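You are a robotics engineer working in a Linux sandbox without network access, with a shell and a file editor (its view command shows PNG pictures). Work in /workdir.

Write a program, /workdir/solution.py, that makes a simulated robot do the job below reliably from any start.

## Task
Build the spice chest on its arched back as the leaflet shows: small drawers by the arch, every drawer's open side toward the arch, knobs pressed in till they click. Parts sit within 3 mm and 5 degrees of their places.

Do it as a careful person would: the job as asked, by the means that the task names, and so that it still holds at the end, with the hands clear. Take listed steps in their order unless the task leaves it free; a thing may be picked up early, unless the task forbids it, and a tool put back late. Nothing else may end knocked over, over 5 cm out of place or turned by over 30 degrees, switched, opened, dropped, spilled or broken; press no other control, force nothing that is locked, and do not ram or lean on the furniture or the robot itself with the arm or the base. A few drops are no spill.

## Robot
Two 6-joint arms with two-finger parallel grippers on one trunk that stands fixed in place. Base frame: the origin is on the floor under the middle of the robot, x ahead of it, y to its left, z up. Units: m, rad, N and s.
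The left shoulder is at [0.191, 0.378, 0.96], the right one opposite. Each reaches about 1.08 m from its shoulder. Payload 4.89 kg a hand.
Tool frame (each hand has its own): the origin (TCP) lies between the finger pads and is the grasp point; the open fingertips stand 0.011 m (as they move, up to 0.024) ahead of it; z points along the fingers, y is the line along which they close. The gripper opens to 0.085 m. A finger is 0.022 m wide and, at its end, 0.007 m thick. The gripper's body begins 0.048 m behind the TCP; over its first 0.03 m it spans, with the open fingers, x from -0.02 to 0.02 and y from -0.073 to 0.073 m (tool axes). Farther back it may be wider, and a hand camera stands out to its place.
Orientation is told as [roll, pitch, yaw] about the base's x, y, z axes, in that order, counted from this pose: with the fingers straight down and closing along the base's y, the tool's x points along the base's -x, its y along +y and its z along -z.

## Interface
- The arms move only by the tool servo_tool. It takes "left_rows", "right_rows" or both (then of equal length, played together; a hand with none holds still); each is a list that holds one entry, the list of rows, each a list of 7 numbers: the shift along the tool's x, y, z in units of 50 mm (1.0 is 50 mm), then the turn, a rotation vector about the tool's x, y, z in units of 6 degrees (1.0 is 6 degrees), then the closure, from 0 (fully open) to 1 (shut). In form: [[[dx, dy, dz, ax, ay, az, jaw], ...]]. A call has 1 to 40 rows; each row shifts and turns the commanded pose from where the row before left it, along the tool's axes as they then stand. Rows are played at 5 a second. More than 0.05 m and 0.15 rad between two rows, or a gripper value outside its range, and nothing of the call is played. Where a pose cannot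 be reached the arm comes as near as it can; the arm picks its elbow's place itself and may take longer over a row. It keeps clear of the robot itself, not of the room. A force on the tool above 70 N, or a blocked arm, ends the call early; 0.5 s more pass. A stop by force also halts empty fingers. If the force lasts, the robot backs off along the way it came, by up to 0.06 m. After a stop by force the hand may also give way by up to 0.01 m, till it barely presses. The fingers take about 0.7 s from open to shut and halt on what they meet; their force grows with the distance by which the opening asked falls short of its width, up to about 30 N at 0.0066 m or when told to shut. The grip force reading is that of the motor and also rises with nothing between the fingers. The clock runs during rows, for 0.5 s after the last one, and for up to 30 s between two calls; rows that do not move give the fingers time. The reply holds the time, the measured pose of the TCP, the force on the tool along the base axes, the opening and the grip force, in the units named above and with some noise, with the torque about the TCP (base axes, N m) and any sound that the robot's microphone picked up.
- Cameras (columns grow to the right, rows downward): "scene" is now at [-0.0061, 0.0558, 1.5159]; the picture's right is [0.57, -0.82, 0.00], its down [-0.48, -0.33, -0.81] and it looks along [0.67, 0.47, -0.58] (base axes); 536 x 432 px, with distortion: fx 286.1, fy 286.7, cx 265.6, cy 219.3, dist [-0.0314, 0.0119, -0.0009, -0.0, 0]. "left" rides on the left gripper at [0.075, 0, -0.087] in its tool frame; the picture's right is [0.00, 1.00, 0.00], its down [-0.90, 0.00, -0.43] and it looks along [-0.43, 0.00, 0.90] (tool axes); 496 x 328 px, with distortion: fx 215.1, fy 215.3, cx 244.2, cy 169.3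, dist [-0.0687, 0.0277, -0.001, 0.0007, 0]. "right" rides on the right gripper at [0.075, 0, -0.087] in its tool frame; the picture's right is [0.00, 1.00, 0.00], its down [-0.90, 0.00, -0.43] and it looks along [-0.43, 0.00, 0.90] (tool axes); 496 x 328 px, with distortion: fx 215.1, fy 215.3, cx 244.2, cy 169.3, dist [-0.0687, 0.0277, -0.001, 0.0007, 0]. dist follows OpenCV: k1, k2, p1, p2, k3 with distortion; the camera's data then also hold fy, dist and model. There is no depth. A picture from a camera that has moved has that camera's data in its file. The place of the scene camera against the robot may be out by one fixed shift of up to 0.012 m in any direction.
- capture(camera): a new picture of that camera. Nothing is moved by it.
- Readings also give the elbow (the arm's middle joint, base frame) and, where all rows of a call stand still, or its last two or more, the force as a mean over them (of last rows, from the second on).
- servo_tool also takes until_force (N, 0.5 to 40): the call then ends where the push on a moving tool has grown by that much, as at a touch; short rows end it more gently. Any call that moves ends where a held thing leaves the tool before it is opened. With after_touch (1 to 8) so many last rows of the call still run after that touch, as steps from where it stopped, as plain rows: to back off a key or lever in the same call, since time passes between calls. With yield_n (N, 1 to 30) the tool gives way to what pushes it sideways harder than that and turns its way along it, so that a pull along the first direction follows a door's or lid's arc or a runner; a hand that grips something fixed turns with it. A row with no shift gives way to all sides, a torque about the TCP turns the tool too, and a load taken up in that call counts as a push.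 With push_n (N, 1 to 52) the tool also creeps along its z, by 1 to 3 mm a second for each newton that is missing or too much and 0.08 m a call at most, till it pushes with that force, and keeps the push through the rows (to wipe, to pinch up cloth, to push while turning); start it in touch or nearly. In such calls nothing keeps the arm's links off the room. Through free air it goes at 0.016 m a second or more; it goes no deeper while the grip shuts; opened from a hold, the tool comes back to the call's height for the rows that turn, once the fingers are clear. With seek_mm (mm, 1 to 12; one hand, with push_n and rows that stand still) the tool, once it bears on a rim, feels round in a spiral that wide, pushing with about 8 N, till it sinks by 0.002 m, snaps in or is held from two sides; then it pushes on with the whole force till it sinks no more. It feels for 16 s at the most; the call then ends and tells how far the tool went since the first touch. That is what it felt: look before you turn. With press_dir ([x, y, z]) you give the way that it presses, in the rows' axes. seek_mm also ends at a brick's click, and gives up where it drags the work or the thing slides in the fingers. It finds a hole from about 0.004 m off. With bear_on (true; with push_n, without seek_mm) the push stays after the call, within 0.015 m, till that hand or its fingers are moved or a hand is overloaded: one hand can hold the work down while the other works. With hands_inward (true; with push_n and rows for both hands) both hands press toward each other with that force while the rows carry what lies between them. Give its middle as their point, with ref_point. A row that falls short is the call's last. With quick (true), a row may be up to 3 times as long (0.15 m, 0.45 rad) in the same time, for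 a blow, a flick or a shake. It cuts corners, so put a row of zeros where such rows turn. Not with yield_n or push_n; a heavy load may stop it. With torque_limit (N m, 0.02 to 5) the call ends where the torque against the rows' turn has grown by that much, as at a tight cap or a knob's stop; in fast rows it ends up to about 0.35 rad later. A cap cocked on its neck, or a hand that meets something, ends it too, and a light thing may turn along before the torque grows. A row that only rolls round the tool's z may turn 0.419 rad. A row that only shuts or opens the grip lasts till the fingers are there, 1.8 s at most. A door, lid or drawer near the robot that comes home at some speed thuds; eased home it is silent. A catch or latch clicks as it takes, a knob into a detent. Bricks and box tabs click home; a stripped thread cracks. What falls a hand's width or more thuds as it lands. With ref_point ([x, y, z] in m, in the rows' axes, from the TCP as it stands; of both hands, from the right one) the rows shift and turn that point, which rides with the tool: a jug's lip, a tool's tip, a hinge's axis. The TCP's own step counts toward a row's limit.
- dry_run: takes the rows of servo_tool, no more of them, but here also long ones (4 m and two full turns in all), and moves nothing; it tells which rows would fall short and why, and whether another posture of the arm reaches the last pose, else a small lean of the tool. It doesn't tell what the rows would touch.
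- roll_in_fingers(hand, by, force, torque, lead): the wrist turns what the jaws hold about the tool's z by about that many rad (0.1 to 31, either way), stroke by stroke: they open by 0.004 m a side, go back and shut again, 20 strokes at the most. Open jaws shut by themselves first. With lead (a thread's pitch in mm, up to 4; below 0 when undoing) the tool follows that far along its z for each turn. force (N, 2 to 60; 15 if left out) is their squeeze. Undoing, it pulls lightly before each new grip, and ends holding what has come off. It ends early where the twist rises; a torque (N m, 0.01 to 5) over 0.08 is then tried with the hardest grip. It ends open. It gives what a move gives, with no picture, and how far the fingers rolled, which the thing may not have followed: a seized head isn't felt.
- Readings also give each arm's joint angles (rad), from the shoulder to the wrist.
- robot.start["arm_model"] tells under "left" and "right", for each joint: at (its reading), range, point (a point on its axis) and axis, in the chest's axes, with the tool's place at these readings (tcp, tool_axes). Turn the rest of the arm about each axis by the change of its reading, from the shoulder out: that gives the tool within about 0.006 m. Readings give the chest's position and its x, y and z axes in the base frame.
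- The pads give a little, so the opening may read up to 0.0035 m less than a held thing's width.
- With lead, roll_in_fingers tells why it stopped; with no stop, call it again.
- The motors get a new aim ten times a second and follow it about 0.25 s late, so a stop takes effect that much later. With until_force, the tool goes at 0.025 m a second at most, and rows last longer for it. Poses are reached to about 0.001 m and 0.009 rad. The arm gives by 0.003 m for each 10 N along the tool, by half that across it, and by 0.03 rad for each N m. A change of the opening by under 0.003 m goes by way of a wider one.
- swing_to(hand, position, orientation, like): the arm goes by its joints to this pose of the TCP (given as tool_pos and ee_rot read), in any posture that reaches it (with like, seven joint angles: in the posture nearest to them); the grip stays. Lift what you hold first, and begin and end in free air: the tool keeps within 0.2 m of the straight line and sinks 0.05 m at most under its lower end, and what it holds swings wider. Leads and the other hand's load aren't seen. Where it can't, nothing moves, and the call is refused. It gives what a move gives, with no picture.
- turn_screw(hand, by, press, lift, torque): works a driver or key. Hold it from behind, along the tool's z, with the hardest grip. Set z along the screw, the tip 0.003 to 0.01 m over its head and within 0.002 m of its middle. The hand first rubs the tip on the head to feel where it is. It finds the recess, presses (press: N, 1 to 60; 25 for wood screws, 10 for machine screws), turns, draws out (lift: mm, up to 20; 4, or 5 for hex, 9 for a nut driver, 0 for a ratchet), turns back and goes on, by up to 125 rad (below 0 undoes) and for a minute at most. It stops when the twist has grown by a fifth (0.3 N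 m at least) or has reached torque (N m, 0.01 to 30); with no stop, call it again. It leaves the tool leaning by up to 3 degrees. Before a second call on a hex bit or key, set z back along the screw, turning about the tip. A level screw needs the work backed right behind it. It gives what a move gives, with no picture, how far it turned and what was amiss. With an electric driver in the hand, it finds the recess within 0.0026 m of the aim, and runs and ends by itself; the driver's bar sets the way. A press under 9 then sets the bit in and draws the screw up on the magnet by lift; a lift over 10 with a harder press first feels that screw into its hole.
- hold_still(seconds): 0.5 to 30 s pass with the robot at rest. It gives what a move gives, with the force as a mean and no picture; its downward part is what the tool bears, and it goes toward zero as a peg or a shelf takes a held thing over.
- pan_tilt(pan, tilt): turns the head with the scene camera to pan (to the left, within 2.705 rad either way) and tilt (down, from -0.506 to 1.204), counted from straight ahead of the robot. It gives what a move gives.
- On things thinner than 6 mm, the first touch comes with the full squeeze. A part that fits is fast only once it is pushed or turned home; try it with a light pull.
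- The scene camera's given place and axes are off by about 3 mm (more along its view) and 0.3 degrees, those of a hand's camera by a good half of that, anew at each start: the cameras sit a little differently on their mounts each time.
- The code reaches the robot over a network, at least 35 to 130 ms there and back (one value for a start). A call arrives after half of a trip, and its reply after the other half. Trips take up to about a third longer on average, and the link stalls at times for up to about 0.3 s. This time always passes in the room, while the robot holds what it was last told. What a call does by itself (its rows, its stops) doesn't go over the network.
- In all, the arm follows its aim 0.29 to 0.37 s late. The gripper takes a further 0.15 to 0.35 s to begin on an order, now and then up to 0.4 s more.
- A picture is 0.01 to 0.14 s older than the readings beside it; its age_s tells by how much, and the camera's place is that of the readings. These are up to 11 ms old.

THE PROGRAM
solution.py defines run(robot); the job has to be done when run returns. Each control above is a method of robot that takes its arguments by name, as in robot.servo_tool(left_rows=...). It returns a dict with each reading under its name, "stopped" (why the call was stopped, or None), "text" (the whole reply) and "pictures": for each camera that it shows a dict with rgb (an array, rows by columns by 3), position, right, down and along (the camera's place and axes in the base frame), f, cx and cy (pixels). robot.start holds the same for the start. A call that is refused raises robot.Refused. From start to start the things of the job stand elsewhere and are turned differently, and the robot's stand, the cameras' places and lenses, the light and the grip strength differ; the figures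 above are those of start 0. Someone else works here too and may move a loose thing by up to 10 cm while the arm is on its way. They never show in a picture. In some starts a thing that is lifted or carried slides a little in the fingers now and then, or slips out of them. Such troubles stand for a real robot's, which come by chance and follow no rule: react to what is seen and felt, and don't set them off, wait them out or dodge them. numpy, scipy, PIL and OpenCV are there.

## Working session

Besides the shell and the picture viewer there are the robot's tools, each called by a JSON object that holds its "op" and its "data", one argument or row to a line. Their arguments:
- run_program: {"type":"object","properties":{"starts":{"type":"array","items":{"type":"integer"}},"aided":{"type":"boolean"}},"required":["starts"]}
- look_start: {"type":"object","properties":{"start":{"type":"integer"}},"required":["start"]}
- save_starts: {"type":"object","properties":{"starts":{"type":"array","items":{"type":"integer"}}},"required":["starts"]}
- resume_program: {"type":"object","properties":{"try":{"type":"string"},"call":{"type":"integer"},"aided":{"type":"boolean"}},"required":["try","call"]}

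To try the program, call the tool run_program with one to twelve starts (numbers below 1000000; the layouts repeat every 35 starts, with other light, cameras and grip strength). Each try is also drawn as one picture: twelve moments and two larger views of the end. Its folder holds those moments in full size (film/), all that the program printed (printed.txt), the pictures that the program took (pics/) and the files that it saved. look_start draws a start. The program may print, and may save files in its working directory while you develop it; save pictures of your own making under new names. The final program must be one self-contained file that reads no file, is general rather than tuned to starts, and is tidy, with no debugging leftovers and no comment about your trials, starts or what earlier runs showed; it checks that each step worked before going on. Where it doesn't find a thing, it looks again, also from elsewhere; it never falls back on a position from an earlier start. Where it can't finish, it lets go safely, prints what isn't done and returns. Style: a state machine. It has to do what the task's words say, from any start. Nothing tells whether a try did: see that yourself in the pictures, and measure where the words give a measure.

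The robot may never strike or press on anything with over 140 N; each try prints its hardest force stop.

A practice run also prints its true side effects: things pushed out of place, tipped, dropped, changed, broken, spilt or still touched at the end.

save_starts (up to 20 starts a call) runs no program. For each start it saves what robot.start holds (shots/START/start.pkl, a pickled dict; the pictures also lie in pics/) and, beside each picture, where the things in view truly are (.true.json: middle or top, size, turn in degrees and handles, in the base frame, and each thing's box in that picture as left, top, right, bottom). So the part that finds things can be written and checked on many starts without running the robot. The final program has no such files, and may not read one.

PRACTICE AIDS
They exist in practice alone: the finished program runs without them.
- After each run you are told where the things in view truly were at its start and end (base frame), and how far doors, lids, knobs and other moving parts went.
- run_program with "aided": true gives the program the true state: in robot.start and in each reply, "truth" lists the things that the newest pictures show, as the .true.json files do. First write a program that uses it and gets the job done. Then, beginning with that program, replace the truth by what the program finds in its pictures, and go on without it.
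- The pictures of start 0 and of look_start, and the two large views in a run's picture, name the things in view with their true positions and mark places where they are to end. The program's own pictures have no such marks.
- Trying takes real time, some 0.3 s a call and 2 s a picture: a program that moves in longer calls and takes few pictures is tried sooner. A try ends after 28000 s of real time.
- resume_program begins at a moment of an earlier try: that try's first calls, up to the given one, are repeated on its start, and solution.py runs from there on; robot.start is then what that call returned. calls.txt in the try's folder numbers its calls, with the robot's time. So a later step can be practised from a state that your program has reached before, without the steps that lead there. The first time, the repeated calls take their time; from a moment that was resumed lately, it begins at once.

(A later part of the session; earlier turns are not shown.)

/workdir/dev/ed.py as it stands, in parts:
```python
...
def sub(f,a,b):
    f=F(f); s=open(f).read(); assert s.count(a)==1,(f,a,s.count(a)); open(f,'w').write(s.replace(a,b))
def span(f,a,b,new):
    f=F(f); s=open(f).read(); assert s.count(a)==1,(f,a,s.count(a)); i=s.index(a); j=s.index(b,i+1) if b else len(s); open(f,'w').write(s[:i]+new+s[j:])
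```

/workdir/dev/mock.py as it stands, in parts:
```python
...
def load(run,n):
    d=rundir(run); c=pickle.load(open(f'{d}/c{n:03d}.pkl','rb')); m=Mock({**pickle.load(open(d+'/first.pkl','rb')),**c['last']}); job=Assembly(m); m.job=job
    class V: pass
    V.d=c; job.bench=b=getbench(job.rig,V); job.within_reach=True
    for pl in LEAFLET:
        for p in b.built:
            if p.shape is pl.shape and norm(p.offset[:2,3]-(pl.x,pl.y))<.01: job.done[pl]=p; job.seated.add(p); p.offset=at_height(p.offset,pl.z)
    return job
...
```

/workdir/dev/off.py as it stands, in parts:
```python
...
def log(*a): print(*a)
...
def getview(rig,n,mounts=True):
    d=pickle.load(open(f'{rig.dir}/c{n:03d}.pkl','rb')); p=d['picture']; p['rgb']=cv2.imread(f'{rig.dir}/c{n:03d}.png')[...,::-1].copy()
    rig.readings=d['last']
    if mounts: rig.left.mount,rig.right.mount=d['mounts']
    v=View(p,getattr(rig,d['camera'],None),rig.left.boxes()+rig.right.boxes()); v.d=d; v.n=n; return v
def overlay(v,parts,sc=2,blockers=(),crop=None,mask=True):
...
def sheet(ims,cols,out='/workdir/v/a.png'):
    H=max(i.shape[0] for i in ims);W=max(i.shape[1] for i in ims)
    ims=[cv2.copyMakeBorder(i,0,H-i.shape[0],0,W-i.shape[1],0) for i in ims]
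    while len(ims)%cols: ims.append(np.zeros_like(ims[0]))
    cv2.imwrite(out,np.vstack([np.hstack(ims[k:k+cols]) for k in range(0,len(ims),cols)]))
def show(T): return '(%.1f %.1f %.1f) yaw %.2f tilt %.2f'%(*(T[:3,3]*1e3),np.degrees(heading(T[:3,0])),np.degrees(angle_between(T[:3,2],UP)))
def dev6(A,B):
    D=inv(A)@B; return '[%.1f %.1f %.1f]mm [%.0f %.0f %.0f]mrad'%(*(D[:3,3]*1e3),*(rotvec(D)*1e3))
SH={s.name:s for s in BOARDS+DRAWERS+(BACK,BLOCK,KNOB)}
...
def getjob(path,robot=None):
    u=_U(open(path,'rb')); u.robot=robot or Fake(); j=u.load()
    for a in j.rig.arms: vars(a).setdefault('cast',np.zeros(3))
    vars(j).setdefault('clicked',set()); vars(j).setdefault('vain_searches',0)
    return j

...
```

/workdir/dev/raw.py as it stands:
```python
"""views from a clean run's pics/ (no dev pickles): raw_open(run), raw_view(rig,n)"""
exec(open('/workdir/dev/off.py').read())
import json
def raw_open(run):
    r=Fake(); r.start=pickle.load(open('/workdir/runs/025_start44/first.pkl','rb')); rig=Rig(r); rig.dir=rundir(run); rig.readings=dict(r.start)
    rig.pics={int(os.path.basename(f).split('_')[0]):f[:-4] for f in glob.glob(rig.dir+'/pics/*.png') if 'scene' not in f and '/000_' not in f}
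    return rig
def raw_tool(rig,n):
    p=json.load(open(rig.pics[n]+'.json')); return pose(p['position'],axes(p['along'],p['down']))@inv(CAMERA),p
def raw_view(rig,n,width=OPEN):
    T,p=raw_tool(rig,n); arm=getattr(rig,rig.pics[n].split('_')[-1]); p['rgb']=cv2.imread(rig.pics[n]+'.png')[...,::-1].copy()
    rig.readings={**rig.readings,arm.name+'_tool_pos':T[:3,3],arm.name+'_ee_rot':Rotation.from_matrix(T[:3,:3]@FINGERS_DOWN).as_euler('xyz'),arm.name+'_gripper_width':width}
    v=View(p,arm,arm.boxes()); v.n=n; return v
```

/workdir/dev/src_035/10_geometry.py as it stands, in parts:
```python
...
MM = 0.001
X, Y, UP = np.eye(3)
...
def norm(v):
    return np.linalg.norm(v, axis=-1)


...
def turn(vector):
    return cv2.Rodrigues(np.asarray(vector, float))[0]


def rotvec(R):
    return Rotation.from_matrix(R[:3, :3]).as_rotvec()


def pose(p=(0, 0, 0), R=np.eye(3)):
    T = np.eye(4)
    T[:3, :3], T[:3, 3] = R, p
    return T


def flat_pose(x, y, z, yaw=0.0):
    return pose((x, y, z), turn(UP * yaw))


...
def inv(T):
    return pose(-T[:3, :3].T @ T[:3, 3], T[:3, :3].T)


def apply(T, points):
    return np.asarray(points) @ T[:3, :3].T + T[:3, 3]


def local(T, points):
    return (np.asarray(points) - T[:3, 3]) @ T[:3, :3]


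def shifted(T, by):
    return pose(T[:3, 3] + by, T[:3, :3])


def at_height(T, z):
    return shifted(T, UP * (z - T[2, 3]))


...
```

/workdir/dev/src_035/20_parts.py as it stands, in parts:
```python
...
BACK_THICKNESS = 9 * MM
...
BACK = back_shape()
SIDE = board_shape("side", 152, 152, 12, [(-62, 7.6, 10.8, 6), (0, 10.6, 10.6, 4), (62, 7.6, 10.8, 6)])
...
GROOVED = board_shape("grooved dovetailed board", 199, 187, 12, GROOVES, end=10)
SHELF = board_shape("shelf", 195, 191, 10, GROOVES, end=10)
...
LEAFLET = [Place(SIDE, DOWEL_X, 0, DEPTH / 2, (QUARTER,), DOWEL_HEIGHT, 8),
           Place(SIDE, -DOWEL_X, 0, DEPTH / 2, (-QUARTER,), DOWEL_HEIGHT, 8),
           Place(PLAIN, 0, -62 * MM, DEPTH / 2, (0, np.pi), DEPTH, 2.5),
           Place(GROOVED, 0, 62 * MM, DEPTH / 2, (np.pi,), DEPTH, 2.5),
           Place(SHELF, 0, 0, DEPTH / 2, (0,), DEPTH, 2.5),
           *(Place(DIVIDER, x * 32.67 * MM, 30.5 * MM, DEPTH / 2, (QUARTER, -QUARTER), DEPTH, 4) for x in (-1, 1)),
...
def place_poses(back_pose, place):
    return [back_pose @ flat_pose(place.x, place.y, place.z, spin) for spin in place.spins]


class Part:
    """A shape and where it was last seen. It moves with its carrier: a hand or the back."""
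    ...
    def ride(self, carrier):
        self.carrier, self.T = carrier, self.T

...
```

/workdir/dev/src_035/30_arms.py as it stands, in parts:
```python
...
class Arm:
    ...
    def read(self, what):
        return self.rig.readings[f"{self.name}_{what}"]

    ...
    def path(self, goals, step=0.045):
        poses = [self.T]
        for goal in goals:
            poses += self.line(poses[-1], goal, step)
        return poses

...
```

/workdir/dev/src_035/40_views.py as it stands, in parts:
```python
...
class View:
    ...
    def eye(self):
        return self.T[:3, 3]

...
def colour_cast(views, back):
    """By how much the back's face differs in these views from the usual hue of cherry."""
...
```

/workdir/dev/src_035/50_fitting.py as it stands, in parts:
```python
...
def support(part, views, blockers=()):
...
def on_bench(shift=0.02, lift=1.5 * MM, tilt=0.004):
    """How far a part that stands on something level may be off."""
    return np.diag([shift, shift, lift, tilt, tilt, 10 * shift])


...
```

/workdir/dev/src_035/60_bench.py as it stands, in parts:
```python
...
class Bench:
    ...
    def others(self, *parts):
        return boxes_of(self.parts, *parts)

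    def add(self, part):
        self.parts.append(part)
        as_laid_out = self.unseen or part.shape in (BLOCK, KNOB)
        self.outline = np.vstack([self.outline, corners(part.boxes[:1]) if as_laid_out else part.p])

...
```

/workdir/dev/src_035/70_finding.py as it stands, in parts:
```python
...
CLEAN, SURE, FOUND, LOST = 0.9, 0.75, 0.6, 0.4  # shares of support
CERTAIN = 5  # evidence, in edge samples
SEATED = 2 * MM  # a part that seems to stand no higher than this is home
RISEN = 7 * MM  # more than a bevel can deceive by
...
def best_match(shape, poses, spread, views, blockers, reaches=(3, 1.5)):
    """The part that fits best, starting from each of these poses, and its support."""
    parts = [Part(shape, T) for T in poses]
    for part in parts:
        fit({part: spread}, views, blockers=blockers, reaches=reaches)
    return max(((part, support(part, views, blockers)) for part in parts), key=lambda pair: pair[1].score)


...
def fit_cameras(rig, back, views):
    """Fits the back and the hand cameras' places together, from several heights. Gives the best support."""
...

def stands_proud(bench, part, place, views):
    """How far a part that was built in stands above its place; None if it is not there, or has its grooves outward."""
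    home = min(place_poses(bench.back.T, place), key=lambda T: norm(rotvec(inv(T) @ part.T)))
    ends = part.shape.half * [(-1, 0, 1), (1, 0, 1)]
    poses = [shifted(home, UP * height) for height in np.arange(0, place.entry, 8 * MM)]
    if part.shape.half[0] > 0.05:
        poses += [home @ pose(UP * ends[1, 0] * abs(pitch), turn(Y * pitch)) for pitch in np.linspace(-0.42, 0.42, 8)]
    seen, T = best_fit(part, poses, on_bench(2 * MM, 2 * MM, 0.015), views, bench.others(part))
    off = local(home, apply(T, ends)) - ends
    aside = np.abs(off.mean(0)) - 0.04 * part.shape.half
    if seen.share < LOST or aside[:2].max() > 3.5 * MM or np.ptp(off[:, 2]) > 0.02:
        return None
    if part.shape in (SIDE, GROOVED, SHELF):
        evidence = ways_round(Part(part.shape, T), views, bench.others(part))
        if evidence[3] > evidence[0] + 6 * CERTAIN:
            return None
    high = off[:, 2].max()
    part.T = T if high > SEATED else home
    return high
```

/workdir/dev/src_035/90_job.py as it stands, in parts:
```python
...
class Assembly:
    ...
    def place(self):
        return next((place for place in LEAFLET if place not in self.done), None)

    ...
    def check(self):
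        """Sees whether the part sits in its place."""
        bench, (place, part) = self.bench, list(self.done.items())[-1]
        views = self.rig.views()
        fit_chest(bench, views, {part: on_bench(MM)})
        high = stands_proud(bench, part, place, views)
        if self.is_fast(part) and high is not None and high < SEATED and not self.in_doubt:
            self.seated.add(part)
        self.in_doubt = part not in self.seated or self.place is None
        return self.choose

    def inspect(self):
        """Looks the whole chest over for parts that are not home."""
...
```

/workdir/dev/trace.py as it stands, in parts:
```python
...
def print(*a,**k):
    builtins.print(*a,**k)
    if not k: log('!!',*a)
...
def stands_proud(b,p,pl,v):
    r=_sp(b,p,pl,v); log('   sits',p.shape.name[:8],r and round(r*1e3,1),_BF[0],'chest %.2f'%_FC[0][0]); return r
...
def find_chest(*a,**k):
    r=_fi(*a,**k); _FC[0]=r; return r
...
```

```bash
cd /workdir; cat > /tmp/m.py <<'E'
import cv2,numpy as np,glob,sys
run=sys.argv[1]; ims=[]
for n in sys.argv[3:]:
    f=glob.glob(f'/workdir/runs/{run}/pics/{int(n):03d}_*.png')[0]; im=cv2.imread(f)[::-1,::-1].copy(); cv2.putText(im,n,(3,14),0,.5,(0,255,255)); ims.append(im)
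c=int(sys.argv[2])
while len(ims)%c: ims.append(ims[0]*0)
cv2.imwrite('/workdir/v/a.png',np.vstack([np.hstack(ims[k:k+c]) for k in range(0,len(ims),c)]))
E
cp /tmp/m.py dev/m.py; python3 dev/m.py 036_start128 3 355 356 359 361 363 372 374 376 379; ls runs/036_start128/pics | grep png | head -30 | tr '\n' ' '
```

```text
000_left.png 000_right.png 000_scene.png 001_scene.png 003_left.png 005_right.png 008_left.png 010_left.png 014_left.png 016_left.png 020_right.png 023_right.png 025_right.png 028_right.png 032_left.png 034_left.png 036_left.png 039_right.png 041_right.png 043_right.png 046_right.png 048_right.png 050_right.png 053_right.png 062_right.png 075_right.png 086_left.png 089_left.png 091_right.png 097_left.png Traceback (most recent call last):
  File "/workdir/dev/m.py", line 4, in <module>
    f=glob.glob(f'/workdir/runs/{run}/pics/{int(n):03d}_*.png')[0]; im=cv2.imread(f)[::-1,::-1].copy(); cv2.putText(im,n,(3,14),0,.5,(0,255,255)); ims.append(im)
      ~~~~~~~~~~~~~~~~~~~~~~~~~~~~~~~~~~~~~~~~~~~~~~~~~~~~~~~~~^^^
IndexError: list index out of range
```

View /workdir/v/a.png

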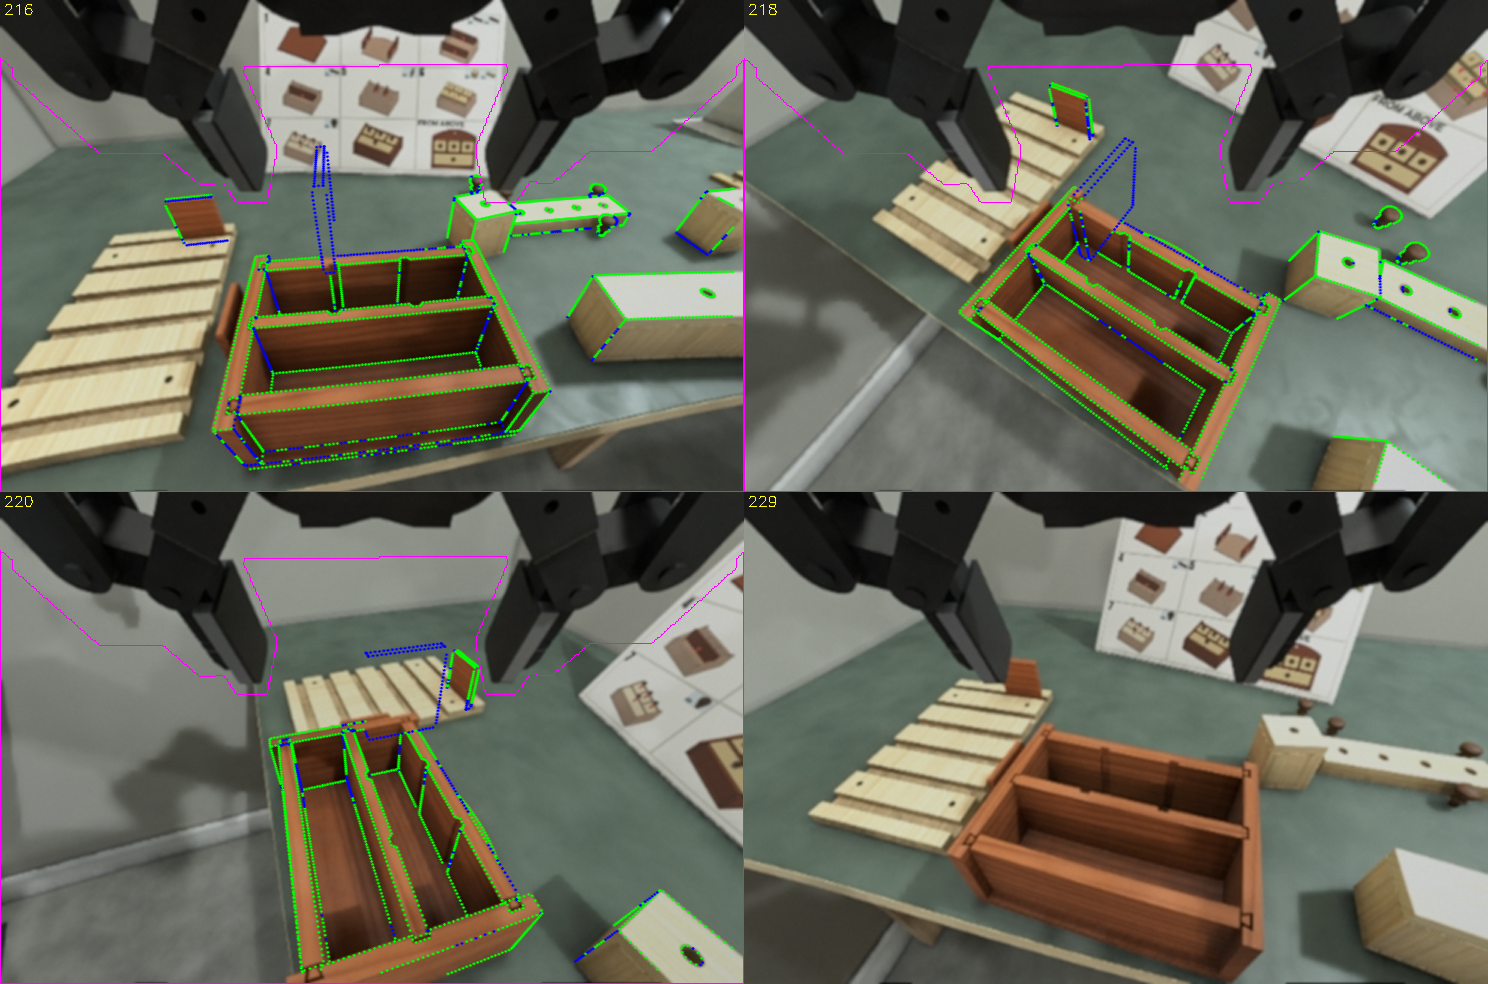

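```bash
cd /workdir; ls runs/036_start128/pics | grep png | awk -F_ '$1>320 && $1<400' | tr '\n' ' '; python3 dev/m.py 036_start128 3 $(ls runs/036_start128/pics | grep png | awk -F_ '$1>354 && $1<382{print $1+0}')
```

```text
326_left.png 328_left.png 330_right.png 337_left.png 338_right.png 341_right.png 350_left.png 352_left.png 355_right.png 363_left.png 364_right.png 366_right.png 376_left.png 378_left.png 380_right.png 386_left.png 388_left.png 390_right.png 394_left.png 395_right.png 399_left.png 
```

View /workdir/v/a.png

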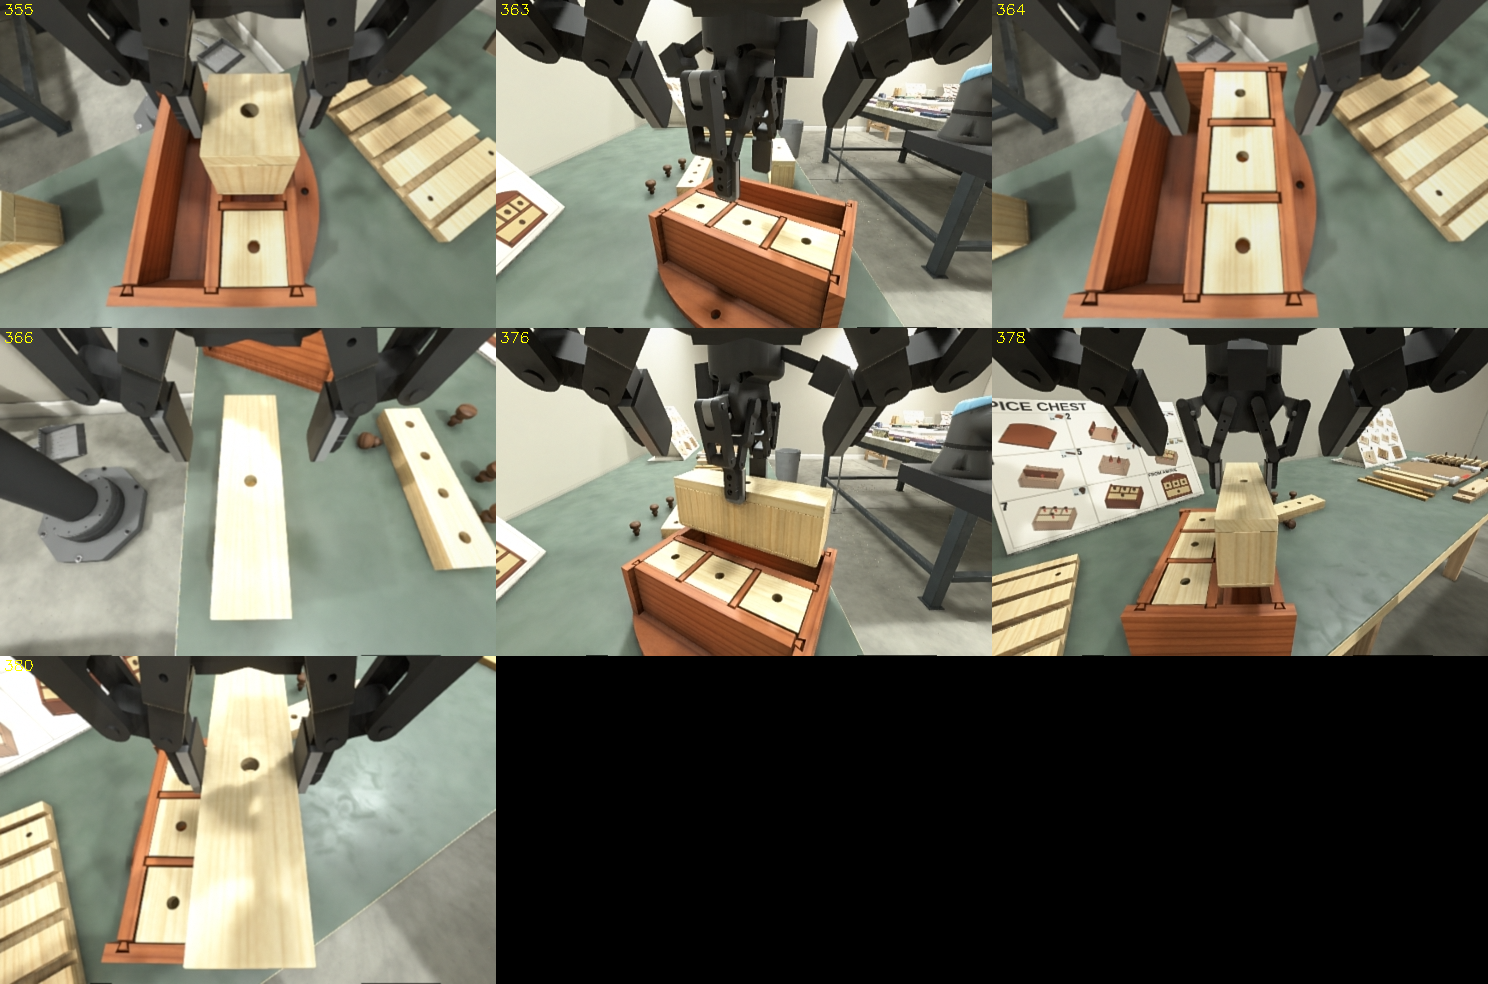

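```bash
cd /workdir; ls runs/036_start128/pics | grep png | awk -F_ '$1>384 && $1<430' | tr '\n' ' '; python3 dev/m.py 036_start128 3 $(ls runs/036_start128/pics | grep png | awk -F_ '$1>384 && $1<419{print $1+0}'); sed -n 345,352p runs/036_start128/calls.txt; tail -2 runs/036_start128/calls.txt
```

```text
386_left.png 388_left.png 390_right.png 394_left.png 395_right.png 399_left.png 400_right.png 403_right.png 405_right.png 407_right.png 417_left.png 419_left.png 421_left.png 424_right.png 426_right.png 428_right.png 345 621.3 s capture
346 624.0 s servo_tool
347 624.0 s capture
348 625.9 s servo_tool
349 629.0 s servo_tool
350 629.0 s capture
351 629.1 s capture
352 634.8 s servo_tool
687 1196.8 s servo_tool
688 1199.0 s servo_tool
```

View /workdir/v/a.png

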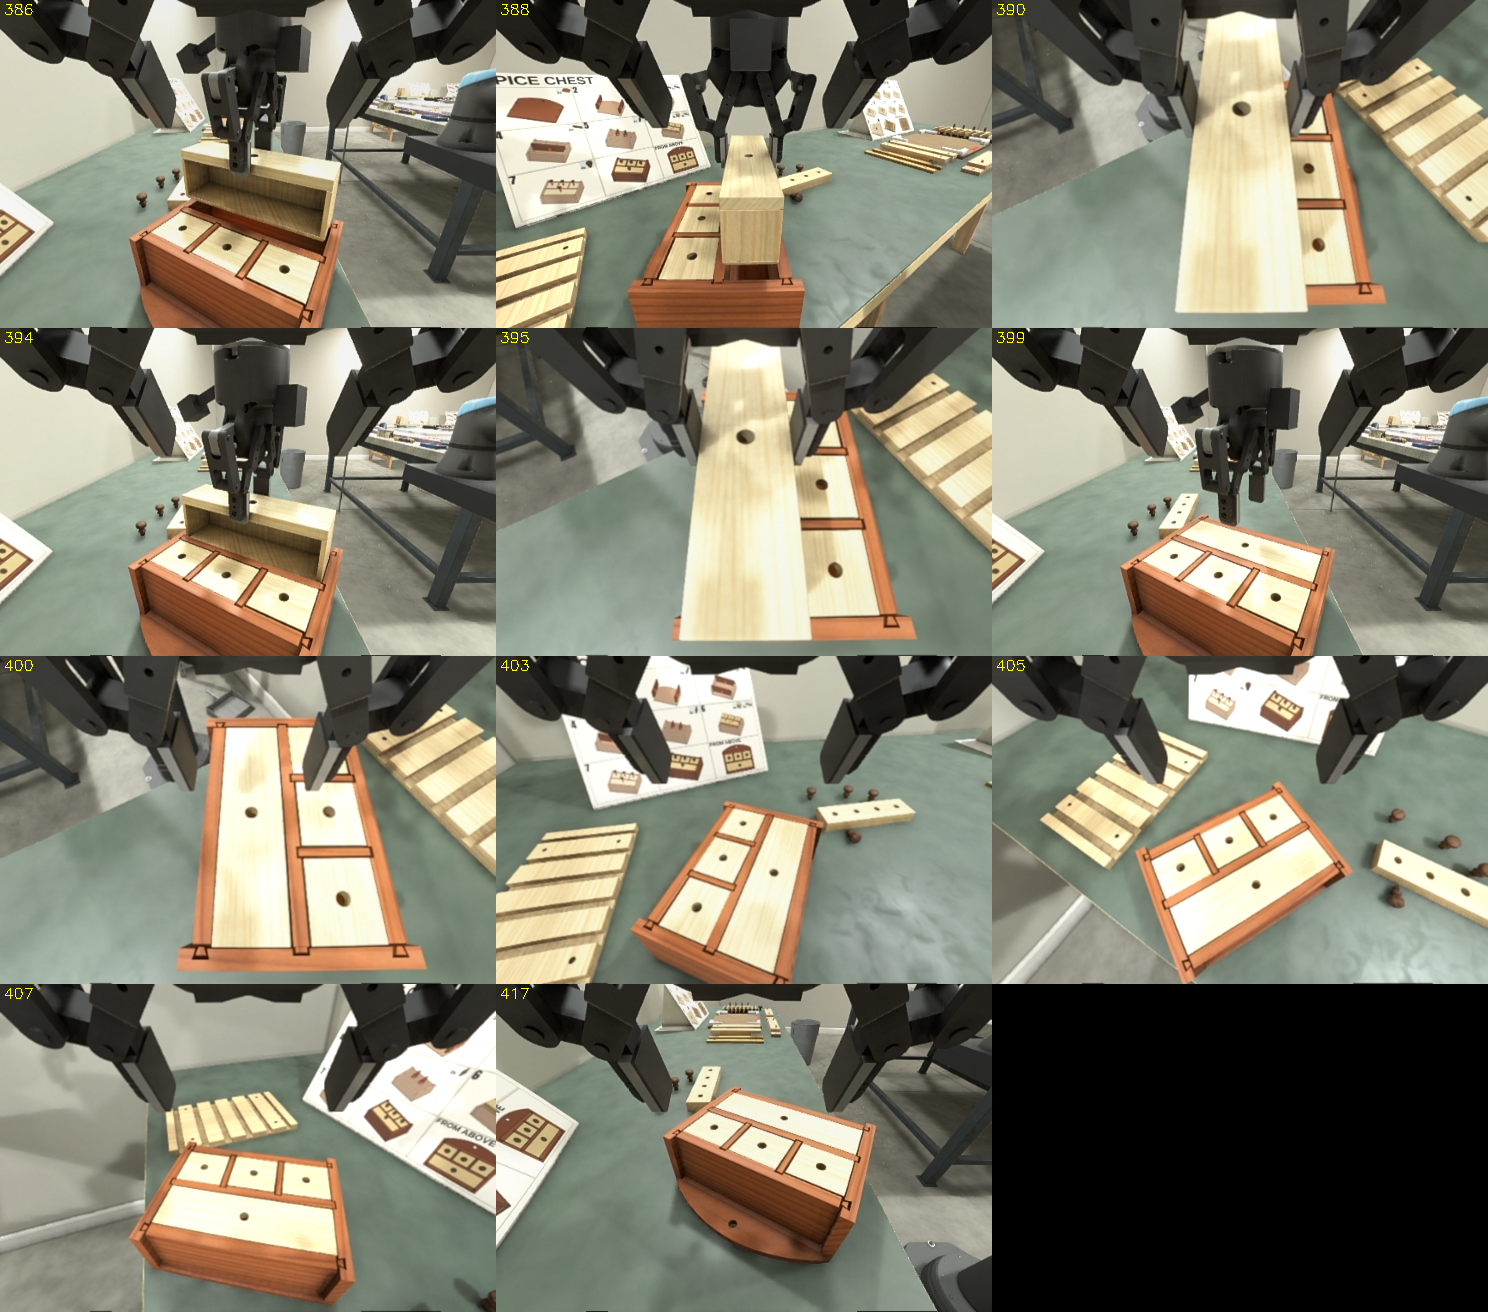

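```bash
cd /workdir; cat > dev/ev_128.py <<'E'
exec(open('/workdir/dev/raw.py').read())
rig=raw_open('036_start128'); bench=Bench(rig)
def backpose(x,y,deg): return flat_pose(x,y,0.749,np.radians(deg))@pose((0,-0.017,0))
back=Part(BACK,backpose(0.874,0.014,-30))
vs=[raw_view(rig,n) for n in (8,10,14,16,20,23,25,28)]
print(fit_cameras(rig,back,vs),show(back.T))
for arm in rig.arms: arm.cast=colour_cast([v for v in vs if v.arm is arm],back); print(arm.cast,dev6(np.eye(4),arm.mount))
bench.frame=flat_pose(0.8,0,back.p[2]-BACK_THICKNESS); bench.add(back)
back.T=at_height(backpose(0.784,0.014,-30),back.p[2])
done={}
for pl in LEAFLET[:11]:
    p=Part(pl.shape,place_poses(back.T,pl)[0]); bench.add(p); p.ride(back); done[pl]=p
_bf=best_fit
def best_fit(p,poses,*a):
    r=_bf(p,poses,*a); print('    fit',dev6(poses[0],r[1]),'%.2f %d'%r[0], 'home %.2f %d'%support(Part(p.shape,poses[0]),a[1],a[2])); return r
_wr=ways_round
def ways_round(*a):
    r=_wr(*a); print('    ways',r-r[0]); return r
vs=[raw_view(rig,n) for n in (403,405,407)]
print(find_chest(bench,vs),show(back.T))
for pl,p in done.items():
    r=stands_proud(bench,p,pl,vs); print(p.shape.name,r)
sheet([overlay(v,bench.parts,3,crop=(back.p+UP*.05,740)) for v in vs],2)
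E
python3 dev/ev_128.py
```

```text
Support(share=0.9486931728503156, count=2232) (865.6 -0.3 747.2) yaw -30.07 tilt 0.04
[-0.02  0.   -0.  ] [0.5 -0.1 3.5]mm [-1 -1 2]mrad
[ 0.02  0.   -0.05] [0.1 0.5 1.8]mm [-2 -3 3]mrad
Support(share=np.float64(0.7530460924195488), count=np.float64(4136.0)) (775.8 -0.6 747.4) yaw -30.02 tilt 0.03
    fit [-0.0 -0.1 0.2]mm [2 -0 2]mrad 0.81 498 home 0.82 496
    ways [  0.   -83.62 -50.36 -33.74]
side 0.0002405952848308912
    fit [-0.0 -0.1 0.1]mm [-1 1 -1]mrad 0.85 449 home 0.85 449
    ways [   0.   -164.79 -117.95  -46.75]
side 0.0002274536591682294
    fit [-1.1 -2.2 -2.0]mm [-65 -1 1]mrad 0.81 584 home 0.78 439
plain dovetailed board -0.002048770887709467
    fit [9.0 0.4 -0.5]mm [9 2 -7]mrad 0.70 504 home 0.68 476
grooved dovetailed board None
    fit [0.1 -0.5 -0.1]mm [2 0 -8]mrad 0.70 415 home 0.61 415
    ways [  0.   -16.28  -0.56 -15.37]
shelf -9.402312540651714e-05
    fit [-0.1 0.5 0.5]mm [8 0 3]mrad 0.84 143 home 0.84 143
divider 0.00046395113678786293
    fit [-2.6 0.2 3.7]mm [1 -7 7]mrad 0.78 158 home 0.71 131
divider 0.003930700098439099
    fit [0.1 -1.2 4.9]mm [10 -3 3]mrad 0.69 297 home 0.66 257
small drawer 0.005003599984911872
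    fit [0.0 0.9 -0.5]mm [-7 3 3]mrad 0.87 237 home 0.78 218
small drawer -0.0003995902160826917
    fit [-0.0 0.5 -0.6]mm [-18 3 -7]mrad 0.89 276 home 0.79 272
small drawer -0.0005386466400848014
    fit [-0.8 0.5 2.1]mm [5 8 2]mrad 0.82 522 home 0.74 518
wide drawer 0.0028286903869575025
```

```bash
cd /workdir; cat > dev/ev_insp.py <<'E'
exec(open('/workdir/dev/off.py').read())
import re
cv2.setNumThreads(1)
k=int(sys.argv[1]); out=[]
runs=sorted(d for d in glob.glob('/workdir/runs/0*') if int(d.split('/')[-1][:3])>=25 and os.path.exists(d+'/log.txt'))
_bf=best_fit; last=[0]
def best_fit(p,poses,sp,v,b):
    r=_bf(p,poses,sp,v,b); h,hs=best_match(p.shape,poses[:1],sp,v,b,(2.5,1.5))
    last[0]=(inv(poses[0])@r[1],tuple(r[0]),tuple(support(Part(p.shape,poses[0]),v,b)),tuple(hs),inv(poses[0])@h.T); return r
_wr=ways_round; ways=[0]
def ways_round(*a):
    r=_wr(*a); ways[0]=r[3]-r[0]; return r
for d in runs[k::2]:
    L=open(d+'/log.txt').read()
    for m in re.finditer(r'>> inspect.*?(?=>> )',L,re.S):
        ns=[int(n) for n in re.findall(r'#(\d+) capture',m.group(0))]; first=re.search(r'#(\d+) ',m.group(0))
        if not ns: continue
        f=f'{d}/s{int(first.group(1))-1:03d}_choose.job'
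        if not os.path.exists(f): continue
        try: job=getjob(f)
        except Exception as e: print(f,e); continue
        job.rig.dir=d; vs=[getview(job.rig,n) for n in ns]; c=find_chest(job.bench,vs)
        for pl,p in job.done.items():
            ways[0]=None; r=stands_proud(job.bench,p,pl,vs)
            out.append((d.split('/')[-1],ns[0],p.shape.name,p in job.seated,len(job.done),r,*last[0],ways[0],c.share))
pickle.dump(out,open(f'/tmp/insp{k}.pkl','wb'))
E
(time python3 dev/ev_insp.py 0) 2>&1 | tail -5 & (python3 dev/ev_insp.py 1) 2>&1 | tail -5; wait
```

```text
real	2m42.154s
user	2m39.191s
sys	0m0.233s
```

```bash
cd /workdir; cat > /tmp/a.py <<'E'
exec(open('/workdir/dev/off.py').read())
R=sum((pickle.load(open(f'/tmp/insp{k}.pkl','rb')) for k in (0,1)),[])
print(len(R),len({r[:2] for r in R}))
I=np.eye(4)
for run,n,name,seated,nd,r,D,s,h,hf,HD,w,c in R:
    if r is None or r>0.004 or (not seated and r>0.002) or abs(D[0,3])>.004: print(run[:3],run[9:],n,name[:8],'S' if seated else '-',nd,r and round(r*1e3,1),dev6(I,D),'%.2f %d'%s,'home %.2f'%h[0],'fit %.2f'%hf[0],'z%.1f'%(HD[2,3]*1e3),'c%.2f'%c)
for name in SH:
    a=[r for r in R if r[2]==name and r[3]]
    if a: print(name,len(a),'home',np.percentile([r[8][0] for r in a],[0,1,5,50]),'fit',np.percentile([r[9][0] for r in a],[0,1,5,50]),'gain',np.percentile([r[7][0]-r[9][0] for r in a],[95,99,100]),'ways',np.percentile([r[11] if r[11] is not None else -99 for r in a],[50,95,100]), 'n>2mm',sum(r[5] is not None and r[5]>.002 for r in a))
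E
python3 /tmp/a.py
```

```text
1004 108
025 58 477 divider S 15 4.2 [-0.9 -0.1 4.1]mm [2 -1 0]mrad 0.83 139 home 0.70 fit 0.75 z1.9 c0.75
027 61 256 side - 2 3.9 [-2.5 -0.1 2.7]mm [-0 17 2]mrad 0.76 534 home 0.68 fit 0.70 z0.3 c0.87
031 86 454 divider S 15 12.0 [3.2 0.1 11.9]mm [5 3 8]mrad 0.69 153 home 0.61 fit 0.62 z2.3 c0.75
031 90 431 divider S 15 4.2 [2.6 -0.1 4.0]mm [-2 6 11]mrad 0.74 126 home 0.59 fit 0.59 z1.6 c0.72
033 100 432 divider S 15 5.2 [0.8 0.3 5.2]mm [-1 0 4]mrad 0.76 138 home 0.55 fit 0.68 z-0.7 c0.72
033 106 216 divider - 6 2.1 [-1.6 -0.1 2.0]mm [0 -4 -0]mrad 0.49 170 home 0.22 fit 0.49 z2.0 c0.79
033 106 243 divider - 6 6.4 [-1.4 0.4 6.3]mm [4 -4 1]mrad 0.51 157 home 0.20 fit 0.46 z-0.8 c0.82
033 106 256 divider - 6 5.3 [-0.5 -2.2 5.3]mm [6 -1 7]mrad 0.46 139 home 0.22 fit 0.38 z-0.0 c0.83
033 106 295 divider - 6 5.1 [-3.8 -1.6 5.1]mm [15 1 20]mrad 0.55 178 home 0.25 fit 0.39 z2.0 c0.83
033 98 452 divider S 15 4.6 [-1.0 0.1 4.5]mm [0 -2 -2]mrad 0.76 157 home 0.68 fit 0.72 z2.1 c0.77
035 110 101 side - 2 None [2.2 1.1 16.6]mm [8 -150 41]mrad 0.18 970 home 0.11 fit 0.13 z0.3 c0.54
035 110 518 small dr S 15 4.6 [0.4 -0.1 4.6]mm [-4 2 -8]mrad 0.77 234 home 0.72 fit 0.71 z-0.6 c0.76
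035 110 518 wide dra S 15 4.1 [0.8 -0.4 3.9]mm [7 -2 -0]mrad 0.82 501 home 0.69 fit 0.82 z3.9 c0.76
035 114 92 side - 1 None [-29.8 1.5 20.0]mm [-18 -422 4]mrad 0.15 557 home 0.09 fit 0.10 z0.4 c0.46
025 57 510 shelf S 15 4.1 [-0.9 0.6 4.0]mm [-5 -1 2]mrad 0.72 422 home 0.62 fit 0.68 z0.7 c0.77
027 67 484 divider S 15 5.5 [0.9 -0.4 5.5]mm [0 1 -0]mrad 0.79 140 home 0.80 fit 0.74 z0.5 c0.79
028 62 76 side - 1 None [-23.3 0.4 21.5]mm [-0 -420 0]mrad 0.07 871 home 0.07 fit 0.07 z0.5 c0.44
031 93 237 side S 2 None [-0.3 -0.2 -0.5]mm [1 -2 -4]mrad 0.76 747 home 0.74 fit 0.76 z-0.5 c0.86
031 93 307 side S 2 None [-0.0 0.0 -0.2]mm [1 1 -4]mrad 0.72 677 home 0.73 fit 0.72 z-0.2 c0.90
031 93 386 side S 2 None [0.2 -0.2 0.2]mm [-0 -0 -5]mrad 0.73 757 home 0.73 fit 0.73 z0.2 c0.89
031 93 475 side S 2 None [-0.0 0.0 -0.2]mm [2 -1 -6]mrad 0.72 646 home 0.70 fit 0.72 z-0.2 c0.89
031 93 554 side S 2 None [-0.0 -0.2 -0.3]mm [0 -1 -6]mrad 0.73 771 home 0.72 fit 0.73 z-0.3 c0.88
031 93 626 side S 2 None [0.1 -0.2 -0.2]mm [1 -1 -7]mrad 0.76 749 home 0.74 fit 0.76 z-0.2 c0.86
031 93 727 side S 2 None [0.1 -0.1 0.0]mm [-0 -1 -6]mrad 0.74 767 home 0.74 fit 0.74 z0.0 c0.89
031 93 798 side S 2 None [-0.0 -0.1 -0.4]mm [1 -2 -1]mrad 0.76 745 home 0.75 fit 0.76 z-0.4 c0.88
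031 93 877 side S 2 None [0.0 0.0 -0.2]mm [2 1 -4]mrad 0.72 667 home 0.72 fit 0.72 z-0.2 c0.90
031 93 964 side S 2 None [0.2 -0.1 -0.0]mm [0 -2 -4]mrad 0.75 744 home 0.75 fit 0.75 z-0.0 c0.88
031 93 1041 side S 2 None [0.1 -0.0 -0.1]mm [0 -2 -5]mrad 0.72 680 home 0.71 fit 0.72 z-0.1 c0.89
032 93 158 side - 2 None [-0.4 -0.6 0.1]mm [0 -1 -1]mrad 0.74 764 home 0.65 fit 0.74 z0.1 c0.89
side 194 home [0.69 0.71 0.74 0.85] fit [0.72 0.72 0.75 0.86] gain [0.   0.   0.01] ways [-38.51  75.18 106.44] n>2mm 0
plain dovetailed board 77 home [0.61 0.61 0.64 0.79] fit [0.63 0.65 0.67 0.83] gain [0.07 0.11 0.17] ways [-99. -99. -99.] n>2mm 1
grooved dovetailed board 76 home [0.5  0.51 0.56 0.68] fit [0.61 0.64 0.66 0.75] gain [0.01 0.05 0.08] ways [-28.26 -15.57  -7.4 ] n>2mm 1
shelf 76 home [0.38 0.4  0.45 0.7 ] fit [0.54 0.54 0.62 0.78] gain [0.05 0.08 0.13] ways [-19.49 -12.96  -4.58] n>2mm 6
divider 111 home [0.38 0.47 0.57 0.76] fit [0.39 0.57 0.63 0.79] gain [0.08 0.28 0.39] ways [-99. -99. -99.] n>2mm 12
wide drawer 54 home [0.59 0.6  0.62 0.77] fit [0.7  0.7  0.75 0.86] gain [0.05 0.08 0.09] ways [-99. -99. -99.] n>2mm 5
small drawer 162 home [0.52 0.57 0.62 0.71] fit [0.64 0.68 0.7  0.78] gain [0.05 0.08 0.09] ways [-99. -99. -99.] n>2mm 3
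knob 212 home [0.48 0.55 0.69 0.87] fit [0.89 0.9  0.93 0.96] gain [0. 0. 0.] ways [-99. -99. -99.] n>2mm 0
```

```bash
cd /workdir; cat > /tmp/e.py <<'E'
exec(open('dev/ed.py').read())
span('70','def stands_proud',None,'''def stands_proud(bench, part, place, views, was_down=False):
    """How far a part that was built in stands above its place; None if it is not there, or has its grooves outward.

    Its neighbours' edges lie close to its own, so a part that was down has the benefit of the doubt.
    """
    home = min(place_poses(bench.back.T, place), key=lambda T: norm(rotvec(inv(T) @ part.T)))
    ends, blockers = part.shape.half * [(-1, 0, 1), (1, 0, 1)], bench.others(part)
    poses = [shifted(home, UP * height) for height in np.arange(0, place.entry, 8 * MM)]
    if part.shape.half[0] > 0.05:
        poses += [home @ pose(UP * ends[1, 0] * abs(pitch), turn(Y * pitch)) for pitch in np.linspace(-0.42, 0.42, 8)]
    seen, T = best_fit(part, poses, on_bench(2 * MM, 2 * MM, 0.015), views, blockers)
    at_home = support(Part(part.shape, home), views, blockers)
    if at_home.share > seen.share - (0.2 if was_down else 0.03):
        seen, T = max(seen, at_home), home
    off = local(home, apply(T, ends)) - ends
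    aside = np.abs(off.mean(0)) - 0.04 * part.shape.half
    if seen.share < LOST or aside[:2].max() > 3.5 * MM or np.ptp(off[:, 2]) > 0.02:
        return None
    if part.shape in (SIDE, GROOVED, SHELF):
        evidence = ways_round(Part(part.shape, T), views, blockers)
        if evidence[3] > evidence[0] + 6 * CERTAIN:
            return None
    high = off[:, 2].max()
    part.T = T if high > (RISEN if was_down else SEATED) else home
    return high


''')
sub('90','''            high = stands_proud(bench, part, place, views)
            if high is None and''','''            high = stands_proud(bench, part, place, views, was_down=part in self.seated)
            if high is None and''')
E
python3 /tmp/e.py; tail -5 dev/src/70_finding.py | cat -A | cut -c1-80; grep -h "sits" runs/0{2[5-9],3}*/log.txt | grep -v knob | awk '{h=$3; if ($3=="dr"||$3=="dra"||$3=="do") h=$4; if (h=="None"||h+0>=2) print}' | cut -c1-110 | head -70; ls dev/ev_*
```

```text
    high = off[:, 2].max()$
    part.T = T if high > (RISEN if was_down else SEATED) else home$
    return high$
$
$
   sits divider 2.7 [1.3 0.7 2.6]mm [0 3 1]mrad sup 0.80 113 chest 0.78
   sits wide dra 3.6 [-1.0 0.6 2.5]mm [23 12 -4]mrad sup 0.81 483 chest 0.78
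   sits shelf 2.0 [0.7 -0.3 1.5]mm [1 -5 0]mrad sup 0.77 417 chest 0.80
   sits divider 4.3 [1.8 -0.5 4.3]mm [-7 -0 6]mrad sup 0.65 148 chest 0.84
   sits shelf 2.2 [-0.1 -1.1 0.8]mm [3 -14 -5]mrad sup 0.73 350 chest 0.77
   sits shelf 4.1 [-0.9 0.6 4.0]mm [-5 -1 2]mrad sup 0.72 422 chest 0.77
   sits divider 4.2 [-0.9 -0.1 4.1]mm [2 -1 0]mrad sup 0.83 139 chest 0.75
   sits divider 2.5 [0.2 -0.2 2.5]mm [-1 0 5]mrad sup 0.66 132 chest 0.72
   sits side 3.1 [-0.1 0.0 2.2]mm [21 -12 1]mrad sup 0.75 329 chest 0.72
   sits side 2.8 [-5.2 -0.1 2.5]mm [-1 -4 4]mrad sup 0.77 547 chest 0.87
   sits side 3.9 [-2.5 -0.1 2.7]mm [-0 17 2]mrad sup 0.76 534 chest 0.87
   sits divider 4.4 [2.2 0.3 4.3]mm [-11 -3 5]mrad sup 0.62 141 chest 0.81
   sits divider 5.5 [0.9 -0.4 5.5]mm [0 1 -0]mrad sup 0.79 140 chest 0.79
   sits side None [-1.5 0.1 31.2]mm [-0 -421 -2]mrad sup 0.08 904 chest 0.44
   sits shelf 3.0 [-0.4 -0.1 1.2]mm [-0 18 11]mrad sup 0.62 351 chest 0.75
   sits divider 12.1 [3.2 -0.0 12.1]mm [4 3 6]mrad sup 0.68 153 chest 0.75
   sits wide dra 3.0 [-1.0 -0.1 2.8]mm [-3 -2 -5]mrad sup 0.70 473 chest 0.78
   sits divider 3.7 [2.4 0.0 3.6]mm [-2 5 10]mrad sup 0.72 125 chest 0.72
   sits grooved  3.4 [0.3 0.5 3.3]mm [18 -2 2]mrad sup 0.78 533 chest 0.73
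   sits side None [-0.2 -0.8 0.1]mm [-5 2 -1]mrad sup 0.81 334 chest 0.93
   sits side None [-0.4 -0.6 0.1]mm [0 -1 -1]mrad sup 0.74 764 chest 0.89
   sits shelf 2.2 [0.0 -0.4 1.0]mm [1 -12 -13]mrad sup 0.70 413 chest 0.80
   sits divider 5.2 [0.8 0.3 5.2]mm [-1 0 4]mrad sup 0.76 138 chest 0.72
   sits divider 2.3 [-0.3 -0.5 2.3]mm [1 -1 -0]mrad sup 0.76 132 chest 0.73
   sits small dr 3.8 [-1.0 0.7 3.7]mm [3 -5 4]mrad sup 0.74 232 chest 0.79
   sits divider 2.1 [-1.6 -0.1 2.0]mm [0 -4 -0]mrad sup 0.49 170 chest 0.79
   sits divider 6.4 [-1.4 0.4 6.3]mm [4 -4 1]mrad sup 0.51 157 chest 0.82
   sits divider 5.3 [-0.5 -2.2 5.3]mm [6 -1 7]mrad sup 0.46 139 chest 0.83
   sits divider 5.1 [-3.8 -1.6 5.1]mm [15 1 20]mrad sup 0.55 178 chest 0.83
   sits small dr 3.5 [0.3 -0.1 3.2]mm [4 12 -0]mrad sup 0.71 224 chest 0.82
   sits divider 2.0 [3.1 1.4 1.8]mm [-3 5 5]mrad sup 0.78 127 chest 0.69
   sits divider 4.6 [-1.0 0.1 4.5]mm [0 -2 -2]mrad sup 0.76 157 chest 0.77
   sits divider 3.2 [-0.9 0.0 3.1]mm [-1 -2 -3]mrad sup 0.81 120 chest 0.74
   sits divider 3.8 [-2.0 -0.1 3.6]mm [-1 -6 -15]mrad sup 0.75 157 chest 0.73
   sits side None [2.2 1.1 16.6]mm [8 -150 41]mrad sup 0.18 970 chest 0.54
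   sits small dr 4.6 [0.4 -0.1 4.6]mm [-4 2 -8]mrad sup 0.77 234 chest 0.76
   sits wide dra 4.1 [0.8 -0.4 3.9]mm [7 -2 -0]mrad sup 0.82 501 chest 0.76
   sits shelf 2.3 [0.1 -0.4 0.7]mm [1 16 -12]mrad sup 0.80 417 chest 0.76
   sits side None [-29.8 1.5 20.0]mm [-18 -422 4]mrad sup 0.15 557 chest 0.46
   sits plain do 2.5 [0.1 0.9 1.8]mm [24 7 0]mrad sup 0.77 463 chest 0.75
   sits divider 5.7 [1.0 0.6 5.7]mm [-1 2 -9]mrad sup 0.66 131 chest 0.85
   sits divider 3.1 [0.2 0.2 3.0]mm [-0 -5 -2]mrad sup 0.80 94 chest 0.75
   sits wide dra 3.1 [0.5 0.4 2.2]mm [18 -10 -2]mrad sup 0.76 487 chest 0.75
   sits wide dra 2.2 [-0.5 0.2 1.4]mm [13 8 -1]mrad sup 0.73 482 chest 0.77
   sits divider 5.9 [1.3 0.5 5.9]mm [-1 1 12]mrad sup 0.74 142 chest 0.84
dev/ev_128.py
dev/ev_calib.py
dev/ev_colour.py
dev/ev_drops.py
dev/ev_edge.py
dev/ev_enter.py
dev/ev_false.py
dev/ev_holes.py
dev/ev_hollow.py
dev/ev_insp.py
dev/ev_measure.py
dev/ev_slide.py
dev/ev_spots.py
dev/ev_survey.py
dev/ev_true.py
dev/ev_way.py
```

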